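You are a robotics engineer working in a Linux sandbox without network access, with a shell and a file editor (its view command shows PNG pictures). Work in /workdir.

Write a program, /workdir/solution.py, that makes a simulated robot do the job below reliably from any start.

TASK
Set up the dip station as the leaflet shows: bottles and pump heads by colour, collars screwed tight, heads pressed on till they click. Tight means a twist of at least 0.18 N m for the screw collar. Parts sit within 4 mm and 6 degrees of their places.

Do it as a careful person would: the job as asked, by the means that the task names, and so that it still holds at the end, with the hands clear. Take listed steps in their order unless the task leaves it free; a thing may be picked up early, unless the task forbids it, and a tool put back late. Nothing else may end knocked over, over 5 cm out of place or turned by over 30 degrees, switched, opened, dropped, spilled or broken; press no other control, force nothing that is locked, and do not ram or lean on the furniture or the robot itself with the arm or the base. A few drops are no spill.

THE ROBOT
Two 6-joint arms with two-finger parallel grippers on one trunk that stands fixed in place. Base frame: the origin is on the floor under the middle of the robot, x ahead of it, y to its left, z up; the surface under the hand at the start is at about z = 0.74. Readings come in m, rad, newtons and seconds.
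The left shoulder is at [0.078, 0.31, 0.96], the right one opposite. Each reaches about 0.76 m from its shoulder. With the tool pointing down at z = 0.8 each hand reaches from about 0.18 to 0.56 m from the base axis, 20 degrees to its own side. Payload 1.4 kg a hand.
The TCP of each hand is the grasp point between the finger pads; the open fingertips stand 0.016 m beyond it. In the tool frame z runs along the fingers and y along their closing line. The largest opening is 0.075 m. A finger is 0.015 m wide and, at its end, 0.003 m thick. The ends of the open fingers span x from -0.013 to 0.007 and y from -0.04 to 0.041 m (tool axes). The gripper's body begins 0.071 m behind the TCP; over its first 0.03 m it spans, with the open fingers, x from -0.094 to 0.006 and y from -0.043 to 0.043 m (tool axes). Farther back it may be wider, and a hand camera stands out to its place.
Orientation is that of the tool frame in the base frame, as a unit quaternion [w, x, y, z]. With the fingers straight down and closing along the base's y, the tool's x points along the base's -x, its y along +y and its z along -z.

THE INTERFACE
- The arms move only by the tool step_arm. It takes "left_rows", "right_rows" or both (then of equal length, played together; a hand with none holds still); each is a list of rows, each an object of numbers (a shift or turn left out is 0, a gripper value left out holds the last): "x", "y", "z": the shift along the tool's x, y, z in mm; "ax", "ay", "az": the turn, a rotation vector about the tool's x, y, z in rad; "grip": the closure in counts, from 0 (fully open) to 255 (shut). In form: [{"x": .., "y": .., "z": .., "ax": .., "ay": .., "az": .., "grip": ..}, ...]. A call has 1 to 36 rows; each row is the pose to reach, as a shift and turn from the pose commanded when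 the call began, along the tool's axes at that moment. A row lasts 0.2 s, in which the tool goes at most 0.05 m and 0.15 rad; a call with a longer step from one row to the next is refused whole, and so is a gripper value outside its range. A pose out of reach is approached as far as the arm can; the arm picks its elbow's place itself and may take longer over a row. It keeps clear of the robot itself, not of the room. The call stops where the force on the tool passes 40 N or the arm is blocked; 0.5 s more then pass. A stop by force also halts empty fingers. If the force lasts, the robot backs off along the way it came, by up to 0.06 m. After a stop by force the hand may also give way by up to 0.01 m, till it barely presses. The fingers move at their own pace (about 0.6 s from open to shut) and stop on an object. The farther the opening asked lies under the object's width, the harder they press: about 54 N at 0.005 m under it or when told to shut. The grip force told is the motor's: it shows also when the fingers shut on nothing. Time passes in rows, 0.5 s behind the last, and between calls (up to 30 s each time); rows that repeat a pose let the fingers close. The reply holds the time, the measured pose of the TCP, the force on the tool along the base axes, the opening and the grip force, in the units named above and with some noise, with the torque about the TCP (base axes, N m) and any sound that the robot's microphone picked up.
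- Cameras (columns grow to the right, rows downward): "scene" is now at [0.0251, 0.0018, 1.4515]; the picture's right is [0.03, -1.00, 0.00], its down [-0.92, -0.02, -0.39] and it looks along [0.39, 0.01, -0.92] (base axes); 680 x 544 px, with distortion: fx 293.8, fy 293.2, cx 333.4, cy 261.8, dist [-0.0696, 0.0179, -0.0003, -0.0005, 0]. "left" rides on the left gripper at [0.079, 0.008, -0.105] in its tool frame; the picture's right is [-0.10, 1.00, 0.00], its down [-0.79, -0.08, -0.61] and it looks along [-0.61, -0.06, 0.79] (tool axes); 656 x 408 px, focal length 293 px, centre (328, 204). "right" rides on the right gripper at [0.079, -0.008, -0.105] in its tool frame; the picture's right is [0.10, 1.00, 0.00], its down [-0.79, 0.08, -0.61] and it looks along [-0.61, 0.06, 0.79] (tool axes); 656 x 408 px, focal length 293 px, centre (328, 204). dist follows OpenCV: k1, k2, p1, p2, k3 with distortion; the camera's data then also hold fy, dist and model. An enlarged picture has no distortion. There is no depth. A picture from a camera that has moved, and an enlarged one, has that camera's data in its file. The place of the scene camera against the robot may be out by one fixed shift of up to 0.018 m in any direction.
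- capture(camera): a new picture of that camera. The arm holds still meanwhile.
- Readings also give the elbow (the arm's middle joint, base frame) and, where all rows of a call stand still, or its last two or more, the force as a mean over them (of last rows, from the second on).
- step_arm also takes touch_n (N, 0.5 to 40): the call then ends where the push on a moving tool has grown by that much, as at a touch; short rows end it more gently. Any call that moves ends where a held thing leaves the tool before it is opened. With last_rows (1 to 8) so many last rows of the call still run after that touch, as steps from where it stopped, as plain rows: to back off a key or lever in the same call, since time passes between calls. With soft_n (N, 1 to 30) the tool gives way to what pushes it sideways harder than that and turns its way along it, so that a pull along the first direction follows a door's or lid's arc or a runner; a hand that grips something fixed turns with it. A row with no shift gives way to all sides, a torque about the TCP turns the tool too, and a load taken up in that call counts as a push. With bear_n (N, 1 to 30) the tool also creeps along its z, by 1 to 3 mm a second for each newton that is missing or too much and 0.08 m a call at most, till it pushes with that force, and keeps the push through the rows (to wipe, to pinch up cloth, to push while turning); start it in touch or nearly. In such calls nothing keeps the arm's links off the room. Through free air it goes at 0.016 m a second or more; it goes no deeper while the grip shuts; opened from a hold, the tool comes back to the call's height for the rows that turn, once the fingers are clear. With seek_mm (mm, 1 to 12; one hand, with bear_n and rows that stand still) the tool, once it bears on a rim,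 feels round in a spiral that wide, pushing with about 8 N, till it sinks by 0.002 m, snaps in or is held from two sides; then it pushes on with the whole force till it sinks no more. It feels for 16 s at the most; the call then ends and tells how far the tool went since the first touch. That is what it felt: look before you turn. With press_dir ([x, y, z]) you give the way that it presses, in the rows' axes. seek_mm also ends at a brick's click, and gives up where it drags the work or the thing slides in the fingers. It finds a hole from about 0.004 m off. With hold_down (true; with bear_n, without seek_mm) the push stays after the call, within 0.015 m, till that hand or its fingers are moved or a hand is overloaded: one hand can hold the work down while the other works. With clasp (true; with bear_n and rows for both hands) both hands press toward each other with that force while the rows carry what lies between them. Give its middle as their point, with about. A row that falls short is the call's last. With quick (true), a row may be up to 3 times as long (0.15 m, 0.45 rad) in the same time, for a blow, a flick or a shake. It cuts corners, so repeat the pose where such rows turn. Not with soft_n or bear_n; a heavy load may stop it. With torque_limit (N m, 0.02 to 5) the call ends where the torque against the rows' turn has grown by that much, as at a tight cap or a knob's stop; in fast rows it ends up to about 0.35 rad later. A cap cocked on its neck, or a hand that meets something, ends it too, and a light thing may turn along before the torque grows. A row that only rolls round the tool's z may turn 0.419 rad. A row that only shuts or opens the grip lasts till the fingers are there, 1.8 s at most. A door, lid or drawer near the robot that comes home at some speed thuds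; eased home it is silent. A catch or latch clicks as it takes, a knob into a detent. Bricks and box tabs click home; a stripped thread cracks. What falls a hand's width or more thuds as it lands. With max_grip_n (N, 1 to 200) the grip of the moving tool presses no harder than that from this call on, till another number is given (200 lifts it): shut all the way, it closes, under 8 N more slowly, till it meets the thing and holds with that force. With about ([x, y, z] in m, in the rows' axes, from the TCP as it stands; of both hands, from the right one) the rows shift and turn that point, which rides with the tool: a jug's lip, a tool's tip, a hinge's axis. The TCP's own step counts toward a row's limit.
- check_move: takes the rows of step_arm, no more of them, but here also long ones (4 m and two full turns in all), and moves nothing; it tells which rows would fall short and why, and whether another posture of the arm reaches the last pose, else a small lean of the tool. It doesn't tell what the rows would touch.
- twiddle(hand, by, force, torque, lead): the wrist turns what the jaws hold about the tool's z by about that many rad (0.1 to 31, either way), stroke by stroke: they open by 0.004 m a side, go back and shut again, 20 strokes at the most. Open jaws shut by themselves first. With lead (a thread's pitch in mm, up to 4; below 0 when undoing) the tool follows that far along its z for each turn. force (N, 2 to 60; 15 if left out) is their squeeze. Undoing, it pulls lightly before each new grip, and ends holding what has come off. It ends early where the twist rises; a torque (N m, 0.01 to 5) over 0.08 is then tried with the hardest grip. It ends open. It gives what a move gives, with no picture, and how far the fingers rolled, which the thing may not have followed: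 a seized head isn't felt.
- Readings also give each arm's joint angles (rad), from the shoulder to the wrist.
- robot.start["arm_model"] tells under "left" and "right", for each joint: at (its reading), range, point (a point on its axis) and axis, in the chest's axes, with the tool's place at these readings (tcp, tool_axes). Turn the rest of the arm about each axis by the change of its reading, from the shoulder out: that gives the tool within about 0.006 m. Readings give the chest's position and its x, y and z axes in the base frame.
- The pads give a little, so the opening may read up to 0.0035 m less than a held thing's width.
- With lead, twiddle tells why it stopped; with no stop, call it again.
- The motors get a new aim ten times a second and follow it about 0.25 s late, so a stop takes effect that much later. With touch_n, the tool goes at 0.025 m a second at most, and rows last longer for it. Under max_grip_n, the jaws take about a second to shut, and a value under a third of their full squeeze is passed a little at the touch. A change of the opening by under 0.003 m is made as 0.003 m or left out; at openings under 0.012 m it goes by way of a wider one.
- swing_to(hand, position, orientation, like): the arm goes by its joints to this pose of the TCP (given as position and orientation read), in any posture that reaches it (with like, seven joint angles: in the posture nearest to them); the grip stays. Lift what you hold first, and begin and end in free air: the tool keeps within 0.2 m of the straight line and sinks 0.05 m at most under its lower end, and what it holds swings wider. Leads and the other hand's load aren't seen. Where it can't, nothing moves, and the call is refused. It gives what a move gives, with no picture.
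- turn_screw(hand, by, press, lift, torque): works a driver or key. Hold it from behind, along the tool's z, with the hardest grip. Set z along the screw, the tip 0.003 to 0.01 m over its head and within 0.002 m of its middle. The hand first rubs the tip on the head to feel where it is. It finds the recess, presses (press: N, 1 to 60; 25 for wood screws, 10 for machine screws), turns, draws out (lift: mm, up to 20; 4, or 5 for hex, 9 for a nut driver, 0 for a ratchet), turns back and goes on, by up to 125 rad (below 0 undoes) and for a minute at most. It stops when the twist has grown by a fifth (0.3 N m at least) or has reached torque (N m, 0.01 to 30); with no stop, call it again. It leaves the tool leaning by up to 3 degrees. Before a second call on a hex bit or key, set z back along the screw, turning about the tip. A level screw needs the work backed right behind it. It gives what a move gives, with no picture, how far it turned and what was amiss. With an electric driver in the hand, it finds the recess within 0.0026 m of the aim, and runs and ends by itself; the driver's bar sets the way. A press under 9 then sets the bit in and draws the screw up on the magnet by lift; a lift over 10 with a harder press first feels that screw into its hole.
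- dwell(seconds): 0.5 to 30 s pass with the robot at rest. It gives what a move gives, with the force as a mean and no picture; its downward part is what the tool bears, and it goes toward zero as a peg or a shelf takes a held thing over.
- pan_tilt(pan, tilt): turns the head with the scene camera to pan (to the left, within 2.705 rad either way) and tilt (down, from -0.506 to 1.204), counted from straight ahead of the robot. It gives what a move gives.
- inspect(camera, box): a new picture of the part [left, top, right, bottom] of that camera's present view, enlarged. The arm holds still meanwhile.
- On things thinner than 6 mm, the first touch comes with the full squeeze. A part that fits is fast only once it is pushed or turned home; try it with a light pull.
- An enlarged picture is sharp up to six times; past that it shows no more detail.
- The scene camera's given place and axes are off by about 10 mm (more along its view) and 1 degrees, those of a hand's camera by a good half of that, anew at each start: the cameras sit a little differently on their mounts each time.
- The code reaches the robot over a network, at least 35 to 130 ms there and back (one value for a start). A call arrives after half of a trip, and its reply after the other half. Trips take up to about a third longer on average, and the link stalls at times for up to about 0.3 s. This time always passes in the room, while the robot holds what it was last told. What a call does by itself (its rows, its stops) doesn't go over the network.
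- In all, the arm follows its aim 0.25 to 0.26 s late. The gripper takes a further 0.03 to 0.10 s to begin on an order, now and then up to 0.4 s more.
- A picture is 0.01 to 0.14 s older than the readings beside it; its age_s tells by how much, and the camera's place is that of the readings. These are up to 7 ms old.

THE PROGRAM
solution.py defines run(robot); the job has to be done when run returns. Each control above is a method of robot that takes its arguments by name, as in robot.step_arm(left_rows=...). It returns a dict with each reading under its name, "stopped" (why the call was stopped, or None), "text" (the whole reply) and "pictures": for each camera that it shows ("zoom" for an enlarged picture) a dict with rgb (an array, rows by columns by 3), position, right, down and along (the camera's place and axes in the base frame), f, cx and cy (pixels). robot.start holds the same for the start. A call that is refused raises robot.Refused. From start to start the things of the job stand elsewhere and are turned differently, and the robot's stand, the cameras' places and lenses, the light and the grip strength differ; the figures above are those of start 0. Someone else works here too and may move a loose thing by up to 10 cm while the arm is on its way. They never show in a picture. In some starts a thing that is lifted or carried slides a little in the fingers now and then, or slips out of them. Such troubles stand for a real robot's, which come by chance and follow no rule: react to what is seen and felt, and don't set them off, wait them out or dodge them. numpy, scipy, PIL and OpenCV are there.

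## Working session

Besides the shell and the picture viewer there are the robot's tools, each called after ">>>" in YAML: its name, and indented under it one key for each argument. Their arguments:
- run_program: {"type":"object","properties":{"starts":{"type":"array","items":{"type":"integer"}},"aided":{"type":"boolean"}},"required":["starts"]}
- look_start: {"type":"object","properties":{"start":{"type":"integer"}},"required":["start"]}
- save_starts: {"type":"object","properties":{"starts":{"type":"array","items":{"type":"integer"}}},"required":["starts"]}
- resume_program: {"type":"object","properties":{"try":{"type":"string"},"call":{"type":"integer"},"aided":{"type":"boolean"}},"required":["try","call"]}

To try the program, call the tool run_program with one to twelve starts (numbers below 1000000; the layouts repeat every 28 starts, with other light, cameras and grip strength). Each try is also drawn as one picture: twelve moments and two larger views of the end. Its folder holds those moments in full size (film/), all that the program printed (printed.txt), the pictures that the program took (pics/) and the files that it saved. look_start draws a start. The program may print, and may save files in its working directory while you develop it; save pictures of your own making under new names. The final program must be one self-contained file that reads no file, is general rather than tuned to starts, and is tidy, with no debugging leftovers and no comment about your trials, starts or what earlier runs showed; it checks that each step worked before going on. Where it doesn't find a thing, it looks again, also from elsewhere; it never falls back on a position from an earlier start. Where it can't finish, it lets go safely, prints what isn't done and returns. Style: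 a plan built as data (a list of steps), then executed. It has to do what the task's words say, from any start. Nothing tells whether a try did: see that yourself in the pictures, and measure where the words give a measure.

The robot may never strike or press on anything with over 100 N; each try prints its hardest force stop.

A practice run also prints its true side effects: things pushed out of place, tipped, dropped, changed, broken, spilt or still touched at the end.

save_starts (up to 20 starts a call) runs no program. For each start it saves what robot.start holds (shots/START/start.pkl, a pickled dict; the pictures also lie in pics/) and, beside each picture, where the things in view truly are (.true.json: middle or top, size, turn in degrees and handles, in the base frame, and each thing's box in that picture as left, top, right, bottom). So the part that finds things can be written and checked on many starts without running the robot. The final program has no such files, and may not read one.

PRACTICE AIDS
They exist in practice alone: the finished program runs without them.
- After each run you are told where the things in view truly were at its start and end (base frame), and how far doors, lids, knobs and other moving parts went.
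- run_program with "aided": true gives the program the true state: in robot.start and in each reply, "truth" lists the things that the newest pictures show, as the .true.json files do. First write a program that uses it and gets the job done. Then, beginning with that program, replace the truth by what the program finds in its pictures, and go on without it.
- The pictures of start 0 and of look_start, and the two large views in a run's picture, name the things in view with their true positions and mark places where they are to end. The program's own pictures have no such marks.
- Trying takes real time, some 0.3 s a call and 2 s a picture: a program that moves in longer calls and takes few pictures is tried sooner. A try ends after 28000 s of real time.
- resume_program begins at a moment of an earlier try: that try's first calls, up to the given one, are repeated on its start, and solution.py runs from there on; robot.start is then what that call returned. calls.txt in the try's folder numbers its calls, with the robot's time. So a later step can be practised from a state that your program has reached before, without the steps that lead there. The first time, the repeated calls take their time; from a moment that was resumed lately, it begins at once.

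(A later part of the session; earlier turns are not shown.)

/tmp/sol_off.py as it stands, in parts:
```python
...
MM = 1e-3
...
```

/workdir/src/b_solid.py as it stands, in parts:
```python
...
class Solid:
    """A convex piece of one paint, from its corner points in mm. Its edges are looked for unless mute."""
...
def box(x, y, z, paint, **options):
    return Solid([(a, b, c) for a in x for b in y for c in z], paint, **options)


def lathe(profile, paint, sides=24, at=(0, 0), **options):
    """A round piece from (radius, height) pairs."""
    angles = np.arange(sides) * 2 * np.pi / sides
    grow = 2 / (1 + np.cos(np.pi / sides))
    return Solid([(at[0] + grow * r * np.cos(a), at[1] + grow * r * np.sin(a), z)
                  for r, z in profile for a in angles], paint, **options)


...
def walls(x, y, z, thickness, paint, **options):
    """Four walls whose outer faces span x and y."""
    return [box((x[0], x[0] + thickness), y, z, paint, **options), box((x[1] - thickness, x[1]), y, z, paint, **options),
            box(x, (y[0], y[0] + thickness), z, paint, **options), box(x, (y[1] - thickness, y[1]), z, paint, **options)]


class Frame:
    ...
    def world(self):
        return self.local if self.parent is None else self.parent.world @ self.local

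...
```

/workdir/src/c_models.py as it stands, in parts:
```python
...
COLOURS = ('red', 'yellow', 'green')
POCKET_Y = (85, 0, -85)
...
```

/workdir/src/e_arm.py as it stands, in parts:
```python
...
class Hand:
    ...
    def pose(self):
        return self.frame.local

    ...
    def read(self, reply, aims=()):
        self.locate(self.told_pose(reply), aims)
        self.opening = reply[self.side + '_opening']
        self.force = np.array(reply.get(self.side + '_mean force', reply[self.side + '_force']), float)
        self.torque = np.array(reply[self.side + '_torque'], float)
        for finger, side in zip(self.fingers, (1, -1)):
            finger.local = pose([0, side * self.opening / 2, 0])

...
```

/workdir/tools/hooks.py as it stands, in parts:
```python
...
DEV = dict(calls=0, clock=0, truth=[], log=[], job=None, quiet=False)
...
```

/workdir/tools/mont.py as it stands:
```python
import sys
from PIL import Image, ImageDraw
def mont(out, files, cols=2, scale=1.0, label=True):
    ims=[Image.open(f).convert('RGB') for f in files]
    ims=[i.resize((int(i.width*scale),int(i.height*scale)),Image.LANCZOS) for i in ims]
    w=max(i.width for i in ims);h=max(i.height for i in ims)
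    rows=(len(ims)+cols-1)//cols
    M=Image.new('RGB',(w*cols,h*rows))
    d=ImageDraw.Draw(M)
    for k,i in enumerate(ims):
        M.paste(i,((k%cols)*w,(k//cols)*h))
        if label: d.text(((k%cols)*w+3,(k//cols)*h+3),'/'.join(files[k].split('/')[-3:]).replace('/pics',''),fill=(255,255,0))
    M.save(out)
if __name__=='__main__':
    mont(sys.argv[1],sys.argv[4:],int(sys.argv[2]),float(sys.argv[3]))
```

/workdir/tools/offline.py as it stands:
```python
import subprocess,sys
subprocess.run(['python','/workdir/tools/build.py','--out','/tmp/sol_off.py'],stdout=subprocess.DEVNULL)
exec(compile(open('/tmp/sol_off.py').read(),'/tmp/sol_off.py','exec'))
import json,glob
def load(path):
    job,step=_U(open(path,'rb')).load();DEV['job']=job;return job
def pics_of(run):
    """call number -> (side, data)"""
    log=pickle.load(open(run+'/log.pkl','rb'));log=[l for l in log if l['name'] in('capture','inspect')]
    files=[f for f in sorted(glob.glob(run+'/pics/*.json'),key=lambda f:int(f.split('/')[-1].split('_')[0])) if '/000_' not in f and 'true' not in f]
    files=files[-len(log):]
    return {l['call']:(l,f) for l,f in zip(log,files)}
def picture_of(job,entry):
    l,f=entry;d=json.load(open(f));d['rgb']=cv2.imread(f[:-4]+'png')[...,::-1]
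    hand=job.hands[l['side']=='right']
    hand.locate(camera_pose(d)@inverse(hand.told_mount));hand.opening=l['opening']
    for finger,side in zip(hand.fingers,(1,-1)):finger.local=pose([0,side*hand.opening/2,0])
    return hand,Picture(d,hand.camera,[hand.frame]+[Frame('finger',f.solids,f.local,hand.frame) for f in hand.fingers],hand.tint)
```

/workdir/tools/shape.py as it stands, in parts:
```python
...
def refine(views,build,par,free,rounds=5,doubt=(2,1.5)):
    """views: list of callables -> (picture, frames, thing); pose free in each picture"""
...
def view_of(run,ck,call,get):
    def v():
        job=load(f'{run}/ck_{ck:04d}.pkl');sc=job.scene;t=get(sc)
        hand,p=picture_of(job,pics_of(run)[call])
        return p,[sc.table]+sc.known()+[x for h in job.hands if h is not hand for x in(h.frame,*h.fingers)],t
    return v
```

```bash
cd /workdir && cat > /tmp/a.py <<'E'
import pickle,numpy as np
np.set_printoptions(precision=1,suppress=True,linewidth=200)
L=pickle.load(open('/workdir/runs/012_start0/log.pkl','rb'))
for lo,hi in((88,104),(287,303)):
  b=L[lo-1];side=L[lo]['side'];b=[l for l in L[lo:hi] if l['side']==side][0]
  for l in L[lo-3:hi]:
    if l['side']==side:print(l['call'],l['name'][:4],l['pose'][:3,3]*1e3,'q',(l['angles']-b['angles'])*1e3,'aim',(l['aim']-b['angles'])*1e3)
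E
python /tmp/a.py; sed -n '/^\[8[78] /,/^\[104/p;/^\[28[67] /,/^\[303/p' runs/012_start0/log.txt | grep "look" | cut -c1-100;  R=runs/012_start0; python tools/mont.py view/a.jpg 2 0.8 $R/ov_0048_l.jpg $R/ov_0053_l.jpg $R/ov_0063_r.jpg $R/ov_0071_l.jpg
```

```text
86 step [607.5   5.6 866.1] q [  0.   -0.7 -21.5  34.   13.7   5.6] aim [ 401.7 -471.1  982.5 -616.2  413.2  288.2]
87 capt [607.5   5.6 866.1] q [  0.   -0.7 -21.5  34.   13.7   5.6] aim [  4.3  -0.1 -16.7  14.4  12.9   9.6]
89 step [609.2   8.  861.7] q [0. 0. 0. 0. 0. 0.] aim [  3.9  -0.1 -19.   22.   12.9   9.6]
90 step [611.7   6.9 862.9] q [ -1.9   0.   15.7 -43.8 -11.3   0. ] aim [ -1.5  -2.    2.5 -12.  -12.5  -8.5]
91 step [611.7   6.7 862.4] q [ -2.1  -0.2  21.4 -53.4 -11.3  -0.5] aim [ -5.8  -5.8  15.5 -51.5 -22.2  -8.5]
92 capt [611.7   6.7 862.4] q [ -2.1  -0.2  21.4 -53.4 -11.3  -0.5] aim [ -6.1  -8.   10.7 -33.3 -13.3  -8.8]
94 step [613.2   4.9 865.6] q [ -3.4  -2.1  13.  -52.1 -11.3  -0.6] aim [ -6.1  -8.   21.1 -41.4 -13.3  -8.8]
95 step [611.4   5.1 863.9] q [ -3.4  -2.1  10.5 -36.6  -5.6  -0.6] aim [ -5.6  -9.1  10.5 -40.1   1.2  -9.1]
96 step [611.1   5.9 862.9] q [ -2.6  -2.1  12.6 -35.5  -5.6  -4.4] aim [ -2.5  -9.2  10.4 -25.9   4.8  -9.1]
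97 capt [611.1   5.9 862.9] q [ -2.6  -2.1  12.6 -35.5  -5.6  -4.4] aim [  0.7 -10.3  15.  -34.5  -6.1  -9.9]
99 step [610.9   6.6 862.8] q [ -1.   -3.4  14.1 -35.1  -9.   -4.8] aim [  0.7 -10.3  15.  -34.5  -6.1  -9.9]
100 step [611.4   7.6 863.3] q [ -1.   -3.6  14.9 -37.7 -16.1  -4.8] aim [  2.2 -10.4  12.3 -47.1 -21.5  -0.7]
101 step [612.9   6.5 866.1] q [ -1.   -3.6   8.5 -38.8 -16.2  -4.8] aim [  1.3 -10.4  12.4 -49.7 -24.    3.7]
102 capt [612.9   6.5 866.1] q [ -1.   -3.6   8.5 -38.8 -16.2  -4.8] aim [  0.3  -9.3  10.3 -50.9   0.5   6.6]
104 step [612.5   5.2 866.4] q [ -1.   -4.9  11.6 -42.6  -0.5  -1.6] aim [  0.3  -9.3  10.3 -50.9  -3.7   4.5]
285 step [ 609.8  -82.3 1024.2] q [  4.4 -12.4   4.3   5.5   1.7   9.1] aim [-494.5  -86.1  193.8  -94.9    2.7   -1.6]
286 capt [ 609.8  -82.3 1024.2] q [  4.4 -12.4   4.3   5.5   1.7   9.1] aim [  4.8   2.2 -12.5  23.7 -12.2   2. ]
288 step [ 612.   -82.9 1020.7] q [0. 0. 0. 0. 0. 0.] aim [  4.8  -1.2  -0.9  17.5 -11.6   2. ]
289 step [ 613.9  -82.4 1018.8] q [ 0.   8.2 -5.3 -3.   0.  -3.4] aim [ -3.9   7.1  -0.6 -12.   -7.4  -8.5]
290 step [ 613.7  -82.6 1018.2] q [-0.3  8.2 -3.9 -3.   0.  -3.4] aim [ -3.9   9.8  -2.8 -15.    1.1  -9.8]
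291 capt [ 613.7  -82.6 1018.2] q [-0.3  8.2 -3.9 -3.   0.  -3.4] aim [ -3.9  -4.4   4.5 -15.8   9.5  -1.4]
293 step [ 613.6  -84.2 1020. ] q [ 0.   1.1 -4.6 -2.8  0.   0.4] aim [ -3.9   3.3  -1.4 -15.8   9.5  -1.4]
294 step [ 612.1  -82.6 1022. ] q [  3.3   3.2 -18.4  14.    0.1   3.9] aim [ 3.3 -1.9 -7.1  9.2  8.3  8.9]
295 step [ 611.5  -83.1 1019.8] q [  3.3   4.1 -14.7  15.4   1.4   2.3] aim [  6.4  10.3 -15.9  17.    7.4   9.6]
296 capt [ 611.5  -83.1 1019.8] q [  3.3   4.1 -14.7  15.4   1.4   2.3] aim [ 4.2 11.7 -6.6 -7.7  5.9 -1.1]
298 step [ 612.1  -83.3 1018.4] q [ 3.3  6.1 -8.5 10.2  1.4 -0.8] aim [  4.2  11.7 -12.2   3.4   5.9  -1.1]
299 step [ 612.6  -83.1 1017.3] q [ 3.3  4.2  1.3 -1.8  1.4 -2.7] aim [ 3.9  3.4 -6.  -1.8 -0.1 -9.3]
300 step [ 613.4  -82.6 1018.5] q [ 3.3  3.7  0.8 -6.3  0.1 -2.7] aim [ 3.4 -0.1 -1.2 -8.5 -6.1 -9.6]
301 capt [ 613.4  -82.6 1018.5] q [ 3.3  3.7  0.8 -6.3  0.1 -2.7] aim [  2.8   1.8  -7.8  15.  -12.2  -3.1]
303 step [ 613.5  -82.  1019.8] q [ 3.3  0.6  0.8 -7.4 -0.8 -2.7] aim [  2.8   1.8  -3.    4.6 -12.2  -3.1]
[87 131s]   look left  0.96 480 [ 1.4  0.4 -1.5  0.3 -0.  -0.2]  0.2s
[88 131s]   look right zoom 0.83 652 [ 0.5  0.1 -0.2 -0.  -0.  -0. ]  0.2s
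[92 135s]   look left  0.95 391 [ 0.2  0.  -0.2  0.1 -0.1  0. ]  0.1s
[93 135s]   look right zoom 0.85 686 [ 0.2  0.  -0.3 -0.  -0.1  0. ]  0.2s
[97 138s]   look left  0.96 419 [-0.3 -0.5 -0.5  0.   0.1 -0.1]  0.1s
[98 138s]   look right zoom 0.85 684 [ 0.4  0.1 -0.2 -0.  -0.1  0. ]  0.2s
[102 142s]   look left  0.97 316 [ 0.5  0.9  0.8  0.1 -0.1  0.1]  0.1s
[103 142s]   look right zoom 0.85 671 [ 0.3  0.1 -0.8  0.  -0.1 -0. ]  0.2s
[111 154s]   look left  0.85 945 [ 0.8  0.   0.4  0.1 -0.  -0. ]  0.2s
[112 154s]   look right zoom 0.87 1064 [-0.3 -0.2 -0.2 -0.  -0.2 -0. ]  0.3s
[114 159s]   look left  0.96 113 [ 1.1  1.2  0.8 -0.  -0.   0.1]  0.1s
[118 163s]   look left  0.93 56 [-0.4 -2.   0.2  0.  -0.1 -0. ]  0.1s
[124 169s]   look right  0.75 871 [ 0.5 -0.4  0.2 -0.  -0.   0. ]  0.1s
[125 169s]   look left  0.90 37 [-0.1  0.   0.8  0.   0.   0. ]  0.1s
[127 174s]   look left  0.84 516 [-1.7 -1.1 -1.3  0.2  0.1 -0. ]  0.2s
[128 174s]   look right zoom 0.85 524 [ 0.3  0.1 -0.3 -0.  -0.  -0. ]  0.2s
[132 177s]   look left  0.89 493 [ 0.6  0.5 -1.3 -0.1  0.2 -0. ]  0.2s
[133 177s]   look right zoom 0.86 573 [ 0.2  0.2 -0.3 -0.  -0.1  0. ]  0.2s
[137 180s]   look left  0.89 537 [ 0.1  0.9  0.2  0.2  0.1 -0. ]  0.2s
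[138 180s]   look right zoom 0.87 586 [ 0.2  0.1 -0.3 -0.  -0.1  0. ]  0.2s
[142 184s]   look left  0.88 551 [ 0.  -1.  -0.2 -0.1  0.2 -0.1]  0.2s
[143 184s]   look right zoom 0.86 593 [ 0.2  0.3 -0.2 -0.  -0.1  0. ]  0.2s
[151 196s]   look left  0.85 675 [ 0.3  0.2  0.3  0.1 -0.1  0.1]  0.2s
[152 196s]   look right zoom 0.84 951 [ 0.   0.5 -0.3 -0.  -0.2  0.1]  0.3s
[162 211s]   look right  0.73 850 [ 0.3 -0.4  0.3 -0.  -0.1  0. ]  0.1s
[166 222s]   look left  0.87 529 [ 1.  -0.7 -0.   0.2  0.1 -0.3]  0.2s
[167 222s]   look right zoom 0.77 975 [ 0.2  0.4  0.  -0.  -0.  -0. ]  0.4s
[171 225s]   look left  0.89 562 [-1.2 -0.2 -0.9  0.2  0.1  0. ]  0.2s
[172 225s]   look right zoom 0.75 946 [ 0.2 -0.   0.2 -0.  -0.  -0. ]  0.3s
[176 229s]   look left  0.87 579 [-0.3  0.2 -1.4  0.1  0.2 -0.3]  0.2s
[177 229s]   look right zoom 0.79 998 [ 0.3 -0.  -0.  -0.  -0.   0. ]  0.3s
[181 233s]   look left  0.88 516 [-1.8 -1.8  1.   0.1 -0.1 -0.2]  0.2s
[182 233s]   look right zoom 0.75 949 [ 0.2 -0.1  0.1 -0.  -0.  -0. ]  0.3s
[192 262s]   look left  0.87 987 [ 0.6 -0.3  1.5  0.1 -0.1 -0.1]  0.2s
[193 262s]   look right zoom 0.79 995 [ 0.1 -0.1 -0.1 -0.  -0.1  0. ]  0.4s
[195 268s]   look left  0.67 593 [-0.8  0.7 -0.6 -0.1  0.   0.2] ['green bottle'] 0.2s
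[197 272s]   look right  0.71 579 [ 1.7  1.9  0.3 -0.  -0.3 -0.1] ['green bottle'] 0.2s
[202 277s]   look right  0.67 507 [ 1.3 -0.4 -0.8 -0.2 -0.2 -0.1] ['green bottle'] 0.2s
[206 283s]   look left  0.68 602 [-0.4 -0.4  0.2 -0.1  0.  -0.1] ['green bottle'] 0.1s
[210 289s]   look left zoom 0.64 323 [ 0.  -0.4  0.5  0.   0.1  0. ] ['green bottle'] 0.1s
[215 292s]   look left zoom 0.65 356 [ 0.1 -0.2  0.3  0.  -0.  -0. ] ['green bottle'] 0.1s
[220 295s]   look left zoom 0.65 352 [ 0.1 -0.3  0.6 -0.   0.   0.1] ['green bottle'] 0.2s
[225 298s]   look left zoom 0.65 345 [ 0.1 -0.3  0.2 -0.   0.1  0.1] ['green bottle'] 0.2s
[234 314s]   look right  0.92 323 [ 2.8  0.1 -0.4  0.  -0.1 -0.3]  0.1s
[235 314s]   look left zoom 0.83 1249 [-0.4 -0.6  1.1  0.  -0.1  0.1]  0.5s
[237 320s]   look right  0.87 536 [ 0.8 -1.5 -1.1 -0.1 -0.  -0.2] ['green bottle'] 0.1s
[240 323s]   look right  0.93 687 [ 0.3  1.6 -1.2 -0.  -0.2  0. ]  0.1s
[245 330s]   look left  0.69 615 [-0.   0.4 -0.3 -0.1 -0.1 -0. ] ['green bottle'] 0.1s
[248 335s]   look right  0.42 14 [ 0.5  0.4 -0.8 -0.   0.1  0. ]  0.0s
[249 335s]   look left zoom 0.62 147 [ 0.  -0.1  0.1  0.   0.  -0. ] ['green bottle'] 0.1s
[253 338s]   look right  0.41 21 [ 0.7  0.3 -1.5  0.  -0.1 -0. ]  0.0s
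[254 338s]   look left zoom 0.63 188 [-0.2 -0.2  0.1  0.   0.   0. ] ['green bottle'] 0.1s
[258 341s]   look right  0.48 26 [ 0.5  0.3 -0.1  0.1 -0.1  0. ]  0.1s
[259 341s]   look left zoom 0.63 199 [-0.1 -0.1 -0.   0.   0.  -0. ] ['green bottle'] 0.1s
[263 344s]   look right  0.36 14 [ 0.5  0.3 -1.2 -0.   0.  -0. ]  0.0s
[264 344s]   look left zoom 0.64 176 [-0.  -0.1  0.1  0.   0.   0. ] ['green bottle'] 0.1s
[273 361s]   look right  0.56 389 [ 1.9  0.2 -0.9  0.   0.  -0. ] ['station', 'green bottle'] 0.2s
[274 361s]   look left zoom 0.79 1313 [ 0.4 -0.3 -0.1 -0.  -0.  -0. ] ['green bottle'] 0.3s
[276 366s]   look right  0.94 442 [ 0.  -1.1 -1.5 -0.1  0.1 -0.1]  0.1s
[279 369s]   look right  0.92 418 [ 0.9  1.4 -0.9 -0.1  0.1 -0.1]  0.1s
[283 375s]   look left  0.70 632 [-0.1  0.5 -0.1 -0.  -0.1 -0. ] ['green bottle'] 0.1s
[284 375s]   look right  0.00 0 [ 0.3 -0.   0.7 -0.  -0.1  0. ]  0.0s
[286 380s]   look right  0.64 90 [-0.4  1.5 -0.6  0.1  0.1  0.1]  0.1s
[286 380s]   look right  0.64 90 [-0.4  1.5 -0.6  0.1  0.1  0.1]  0.1s
[287 380s]   look left zoom 1.00 13 [ 0.  0.  0. -0.  0. -0.]  0.0s
[287 380s]   look left zoom 1.00 13 [ 0.  0.  0. -0.  0. -0.]  0.0s
[291 383s]   look right  0.67 113 [ 1.2 -1.7 -3.1 -0.1 -0.1 -0.1]  0.1s
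[291 383s]   look right  0.67 113 [ 1.2 -1.7 -3.1 -0.1 -0.1 -0.1]  0.1s
[292 383s]   look left zoom 1.00 25 [ 0.  0.  0.  0. -0. -0.]  0.0s
[292 383s]   look left zoom 1.00 25 [ 0.  0.  0.  0. -0. -0.]  0.0s
[296 385s]   look right  0.68 114 [ 1.   0.3 -0.9  0.1  0.1 -0.1]  0.1s
[296 385s]   look right  0.68 114 [ 1.   0.3 -0.9  0.1  0.1 -0.1]  0.1s
[297 385s]   look left zoom 1.00 21 [ 0.  0.  0.  0. -0. -0.]  0.0s
[297 385s]   look left zoom 1.00 21 [ 0.  0.  0.  0. -0. -0.]  0.0s
[301 388s]   look right  0.69 110 [ 0.5  0.7  0.4 -0.  -0.1  0.1]  0.1s
[301 388s]   look right  0.69 110 [ 0.5  0.7  0.4 -0.  -0.1  0.1]  0.1s
[302 388s]   look left zoom 1.00 23 [ 0.  0.  0. -0.  0. -0.]  0.0s
[302 388s]   look left zoom 1.00 23 [ 0.  0.  0. -0.  0. -0.]  0.0s
[311 404s]   look right  0.61 511 [ 0.8  0.7 -0.5 -0.1  0.1 -0.1] ['green bottle'] 0.3s
[311 404s]   look right  0.61 511 [ 0.8  0.7 -0.5 -0.1  0.1 -0.1] ['green bottle'] 0.3s
[312 404s]   look left zoom 0.76 1032 [ 0.4 -0.8  0.2  0.  -0.  -0. ] ['green bottle'] 0.4s
[312 404s]   look left zoom 0.76 1032 [ 0.4 -0.8  0.2  0.  -0.  -0. ] ['green bottle'] 0.4s
```

View /workdir/view/a.jpg

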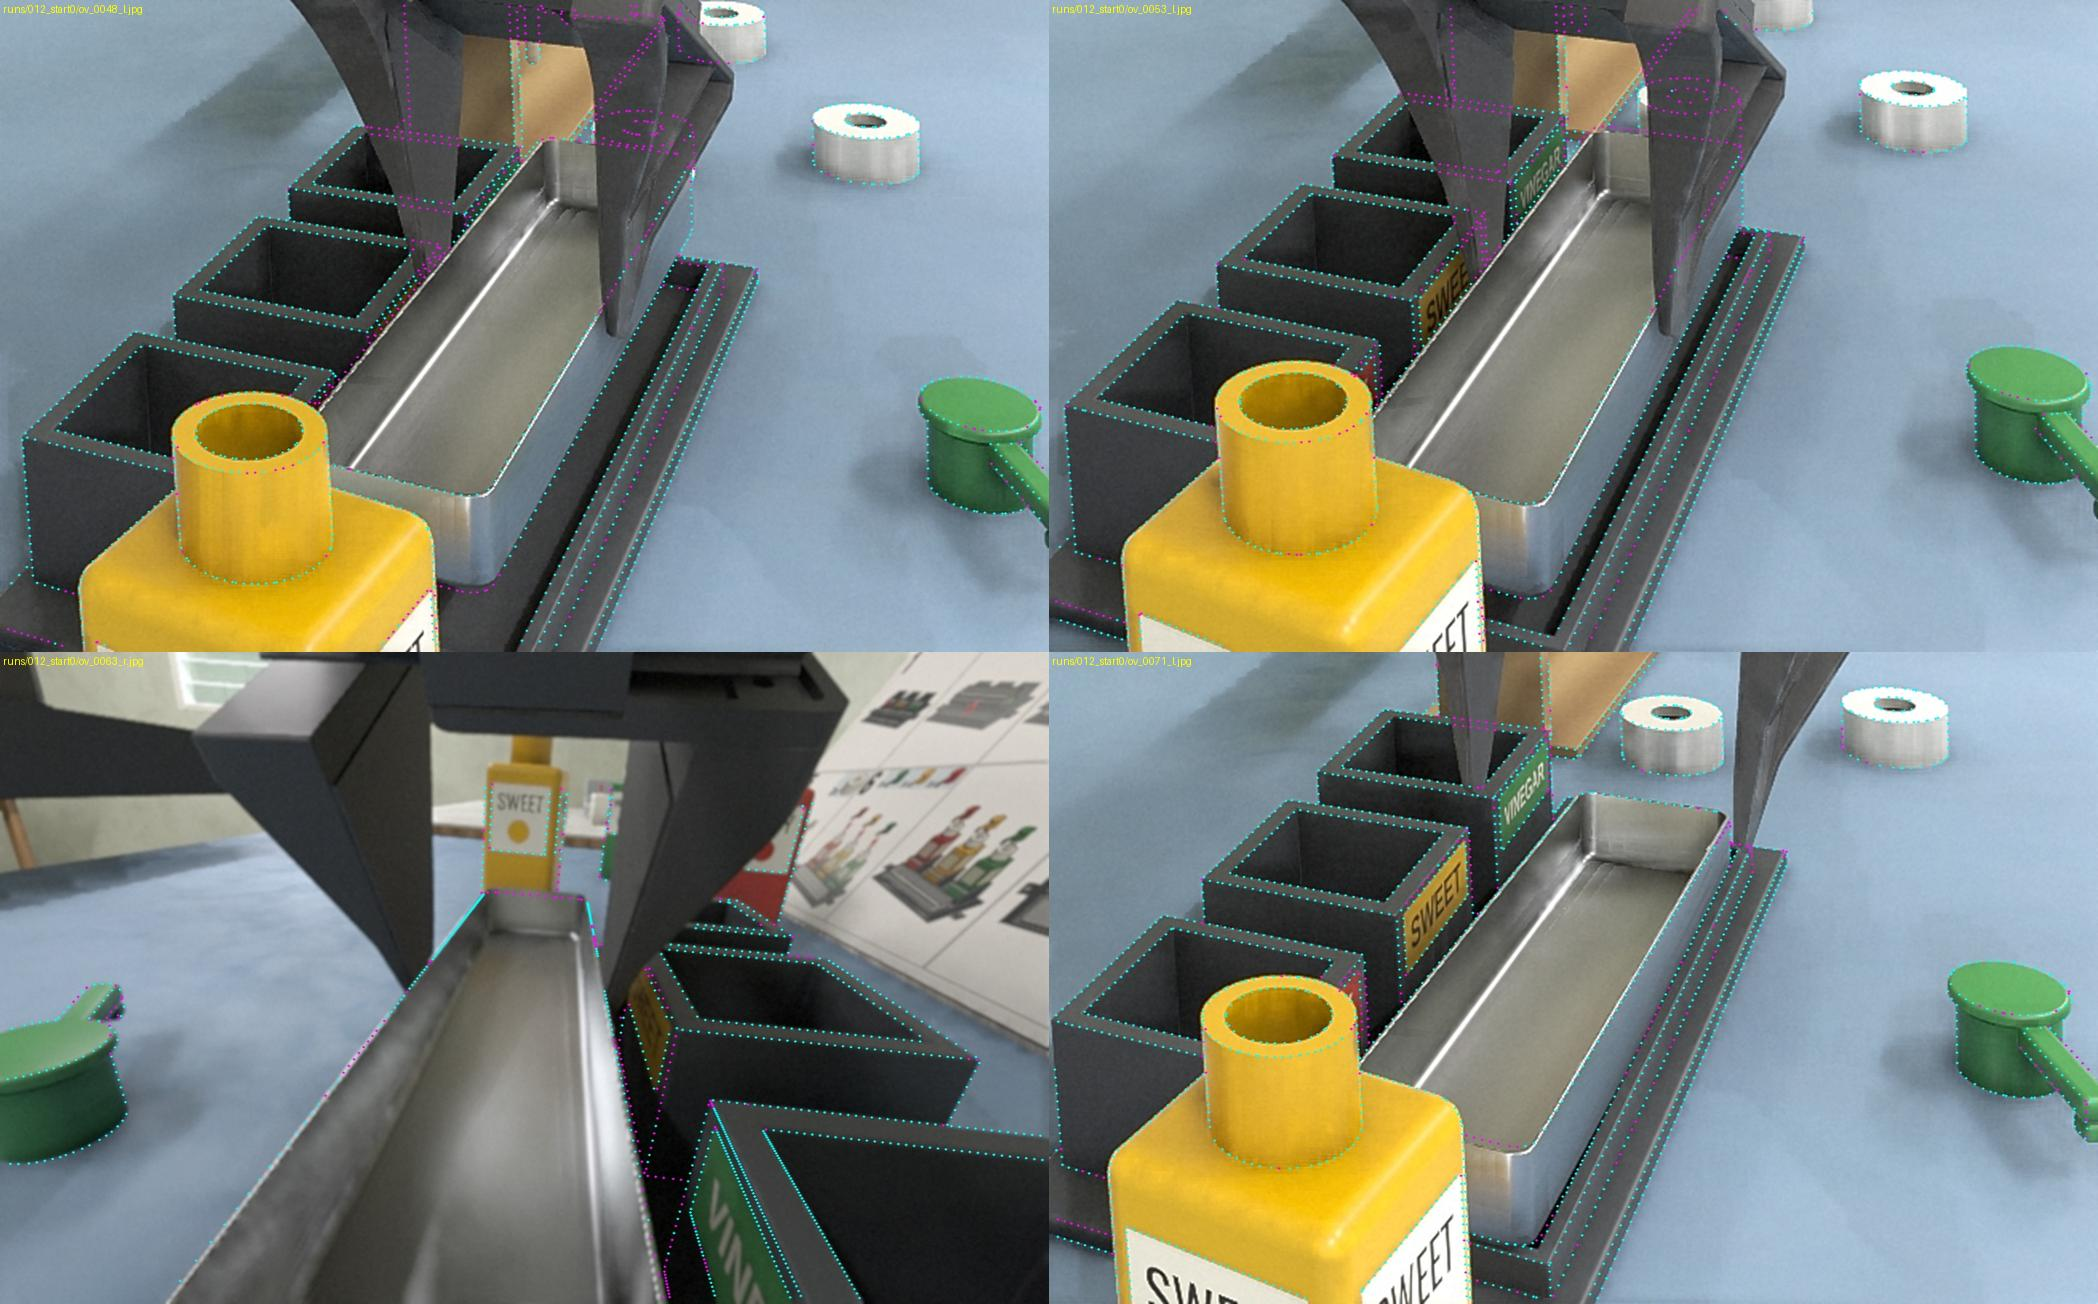

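```bash
cd /workdir && ls runs/012_start0/ck*; cat > /tmp/a.py <<'E'
exec(open('/workdir/tools/shape.py').read())
R='/workdir/runs/012_start0';y=lambda sc:sc.pan
def at(ck,call,dz,dy):
    v=view_of(R,ck,call,y)
    def w():
        p,fr,t=v();job=DEV['job'];t.local=job.scene.station.world@pose(np.array([-67.9+1.5,dy,dz])*MM);return p,fr,t
    return w
def rb(x,y,z,r,b):
    st=np.radians([0,30,60,90]);rings=[(r-b*(1-np.cos(a)),b*(1-np.sin(a))) for a in st]+[(r,z)]
    return Solid([(sx*(x-r+q*np.cos(a)),sy*(y-r+q*np.sin(a)),h) for q,h in rings for a in st for sx in(-1,1) for sy in(-1,1)],'steel')
V=[view_of(R,71,71,y),view_of(R,71,70,y),at(71,48,30,2.5),at(71,53,20,0),at(71,63,19,3),view_of(R,32,34,y),view_of(R,32,22,y),view_of(R,32,20,y),view_of(R,112,112,y),view_of(R,152,152,y)]
for b in(2,3.5,5):
  par=dict(x=25,y=110,z=23.5,r=6)
  ims=refine(V,lambda p:[rb(p['x'],p['y'],p['z'],p['r'],b)],par,['x','z','r'],3,(3,1))
  if b==3.5:cv2.imwrite('/workdir/view/a.jpg',np.hstack([ims[k] for k in(0,2,3,8)]))
E
python /tmp/a.py
```

```text
runs/012_start0/ck_0000.pkl
runs/012_start0/ck_0032.pkl
runs/012_start0/ck_0071.pkl
runs/012_start0/ck_0112.pkl
runs/012_start0/ck_0152.pkl
runs/012_start0/ck_0193.pkl
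runs/012_start0/ck_0235.pkl
runs/012_start0/ck_0274.pkl
runs/012_start0/ck_0312.pkl
0 0.92 0.79 0.80 0.83 0.78 0.90 0.97 0.94 0.96 0.94 {'x': 24.65, 'z': 22.91, 'r': 5.19}
1 0.96 0.83 0.82 0.80 0.81 0.88 0.94 0.95 0.97 0.92 {'x': 24.93, 'z': 22.71, 'r': 5.59}
2 0.97 0.85 0.82 0.80 0.80 0.91 0.93 0.95 0.98 0.92 {'x': 25.19, 'z': 22.58, 'r': 6.31}
sd {'x': 0.43, 'z': 0.15, 'r': 1.19}
0 0.94 0.84 0.82 0.81 0.82 0.90 0.96 0.93 0.95 0.93 {'x': 24.84, 'z': 23.27, 'r': 5.71}
1 0.93 0.83 0.81 0.82 0.83 0.91 0.96 0.94 0.95 0.95 {'x': 24.85, 'z': 23.22, 'r': 5.67}
2 0.94 0.83 0.81 0.81 0.82 0.90 0.96 0.93 0.95 0.95 {'x': 24.96, 'z': 23.07, 'r': 5.71}
sd {'x': 0.43, 'z': 0.15, 'r': 1.19}
0 0.97 0.81 0.82 0.80 0.81 0.90 0.97 0.94 0.97 0.93 {'x': 25.02, 'z': 24.06, 'r': 6.25}
1 0.94 0.83 0.82 0.81 0.82 0.90 0.95 0.93 0.97 0.94 {'x': 25.0, 'z': 24.07, 'r': 6.42}
2 0.94 0.82 0.82 0.81 0.80 0.92 0.97 0.93 0.95 0.93 {'x': 25.1, 'z': 23.98, 'r': 6.67}
sd {'x': 0.43, 'z': 0.15, 'r': 1.19}
```

View /workdir/view/a.jpg

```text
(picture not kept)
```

```bash
cd /workdir && cat > /tmp/a.py <<'E'
exec(open('/workdir/tools/shape.py').read())
R='/workdir/runs/012_start0';y=lambda sc:sc.station
V=[view_of(R,ck,c,y) for ck,c in((32,16),(32,18),(32,28),(32,32),(71,70),(71,71),(112,111),(112,112),(152,151),(152,152))]+[view_of(R,32,c,y) for c in(47,48,53)]
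def build(p):
    g=type('P',(),p)
    S=[box((g.px0,g.px1),(-g.py,g.py),(0,g.pz),'black'),box((g.ux0,g.ux1),(-g.uy,g.uy),(0,g.uz),'black'),*walls((g.rx0,g.rx1),(-g.ry,g.ry),(g.pz,g.rh),g.rw,'black')]
    for y,c in zip(POCKET_Y,COLOURS):S+=walls((-g.po,g.po),(y-g.po,y+g.po),(g.pz,45),g.pw,'black')+[box((-g.po-.2,-g.po+1),(y-g.lw,y+g.lw),(g.l0,g.l1),c)]
    return S
par=dict(px0=-104.5,px1=35.5,py=134.7,pz=4.8,ux0=-46.7,ux1=-22.9,uy=156.8,uz=3,rx0=-97.3,rx1=-38.5,ry=114.4,rh=13.7,rw=3.8,po=30.5,pw=6,lw=26.1,l0=25.2,l1=43.4)
ims=refine(V[:10],build,par,list(par),4,(2,.5))
cv2.imwrite('/workdir/view/a.jpg',np.hstack([ims[k] for k in(1,5)]))
def pump(p):
    g=type('P',(),p)
    return [lathe([(g.tr,0),(g.tr,g.c0)],'white',12),lathe([(g.tr,g.c0),(g.lr,g.l0),(g.lr,g.f0)],'white'),lathe([(g.fr,g.f0),(g.fr,g.f1)],'white'),lathe([(g.tb,g.f1),(g.tb,g.tz)],'white'),lathe([(g.ts,g.tz),(g.ts,152)],'white',16)]
V=[view_of(R,235,c,lambda sc:sc.pumps[0]) for c in(234,235)]+[view_of(R,274,c,lambda sc:sc.pumps[1]) for c in(273,274)]+[view_of(R,193,c,lambda sc:sc.pumps[0]) for c in(197,)]+[view_of(R,235,237,lambda sc:sc.pumps[1]),view_of(R,274,276,lambda sc:sc.pumps[2])]
par=dict(tr=3,c0=69.3,lr=7.9,l0=79.5,f0=110,f1=111.8,fr=13,tb=6.9,tz=132,ts=4.45)
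ims=refine(V,pump,par,['f0','f1','tb','tz','ts'],4,(2,.5))
cv2.imwrite('/workdir/view/b.jpg',np.hstack([ims[k][:400] for k in(0,1,2,3,5)]))
E
python /tmp/a.py; python tools/mont.py view/c.jpg 1 1 view/a.jpg view/b.jpg
```

```text
0 0.74 0.76 0.66 0.67 0.83 0.90 0.81 0.86 0.83 0.76 {'px0': -104.63, 'px1': 34.9, 'py': 134.9, 'pz': 4.59, 'ux0': -47.7, 'ux1': -22.92, 'uy': 156.82, 'uz': 2.13, 'rx0': -97.15, 'rx1': -38.26, 'ry': 114.1, 'rh': 13.16, 'rw': 3.82, 'po': 30.5, 'pw': 5.99, 'lw': 26.31, 'l0': 24.73, 'l1': 43.27}
1 0.75 0.79 0.66 0.67 0.84 0.89 0.80 0.83 0.80 0.78 {'px0': -104.64, 'px1': 35.24, 'py': 134.93, 'pz': 4.46, 'ux0': -47.94, 'ux1': -22.9, 'uy': 157.02, 'uz': 1.94, 'rx0': -97.11, 'rx1': -38.27, 'ry': 114.09, 'rh': 13.04, 'rw': 3.81, 'po': 30.46, 'pw': 5.92, 'lw': 26.28, 'l0': 24.67, 'l1': 43.16}
2 0.77 0.77 0.66 0.66 0.83 0.90 0.81 0.82 0.80 0.76 {'px0': -104.84, 'px1': 35.38, 'py': 134.89, 'pz': 4.44, 'ux0': -47.66, 'ux1': -22.39, 'uy': 157.09, 'uz': 1.54, 'rx0': -97.3, 'rx1': -37.84, 'ry': 113.99, 'rh': 12.54, 'rw': 4.12, 'po': 30.52, 'pw': 5.99, 'lw': 26.22, 'l0': 24.69, 'l1': 43.1}
3 0.73 0.76 0.66 0.68 0.82 0.89 0.80 0.83 0.79 0.78 {'px0': -104.83, 'px1': 35.28, 'py': 134.86, 'pz': 4.44, 'ux0': -47.69, 'ux1': -22.34, 'uy': 157.08, 'uz': 1.63, 'rx0': -97.3, 'rx1': -38.0, 'ry': 113.91, 'rh': 12.44, 'rw': 4.1, 'po': 30.51, 'pw': 5.97, 'lw': 26.23, 'l0': 24.71, 'l1': 43.1}
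sd {'px0': 0.12, 'px1': 0.5, 'py': 0.17, 'pz': 0.1, 'ux0': 0.51, 'ux1': 0.54, 'uy': 0.49, 'uz': 0.51, 'rx0': 0.12, 'rx1': 0.2, 'ry': 0.21, 'rh': 0.15, 'rw': 0.09, 'po': 0.03, 'pw': 0.04, 'lw': 0.07, 'l0': 0.09, 'l1': 0.06}
0 0.88 0.80 0.68 0.79 0.76 0.81 0.82 {'f0': 109.28, 'f1': 111.6, 'tb': 6.92, 'tz': 131.67, 'ts': 4.44}
1 0.83 0.83 0.74 0.72 0.81 0.79 0.82 {'f0': 109.41, 'f1': 111.6, 'tb': 6.93, 'tz': 131.74, 'ts': 4.41}
2 0.86 0.83 0.71 0.72 0.77 0.79 0.78 {'f0': 109.44, 'f1': 111.67, 'tb': 6.93, 'tz': 131.77, 'ts': 4.45}
3 0.83 0.84 0.73 0.73 0.81 0.76 0.80 {'f0': 109.45, 'f1': 111.68, 'tb': 6.94, 'tz': 131.77, 'ts': 4.47}
sd {'f0': 0.32, 'f1': 0.24, 'tb': 0.08, 'tz': 0.22, 'ts': 0.08}
```

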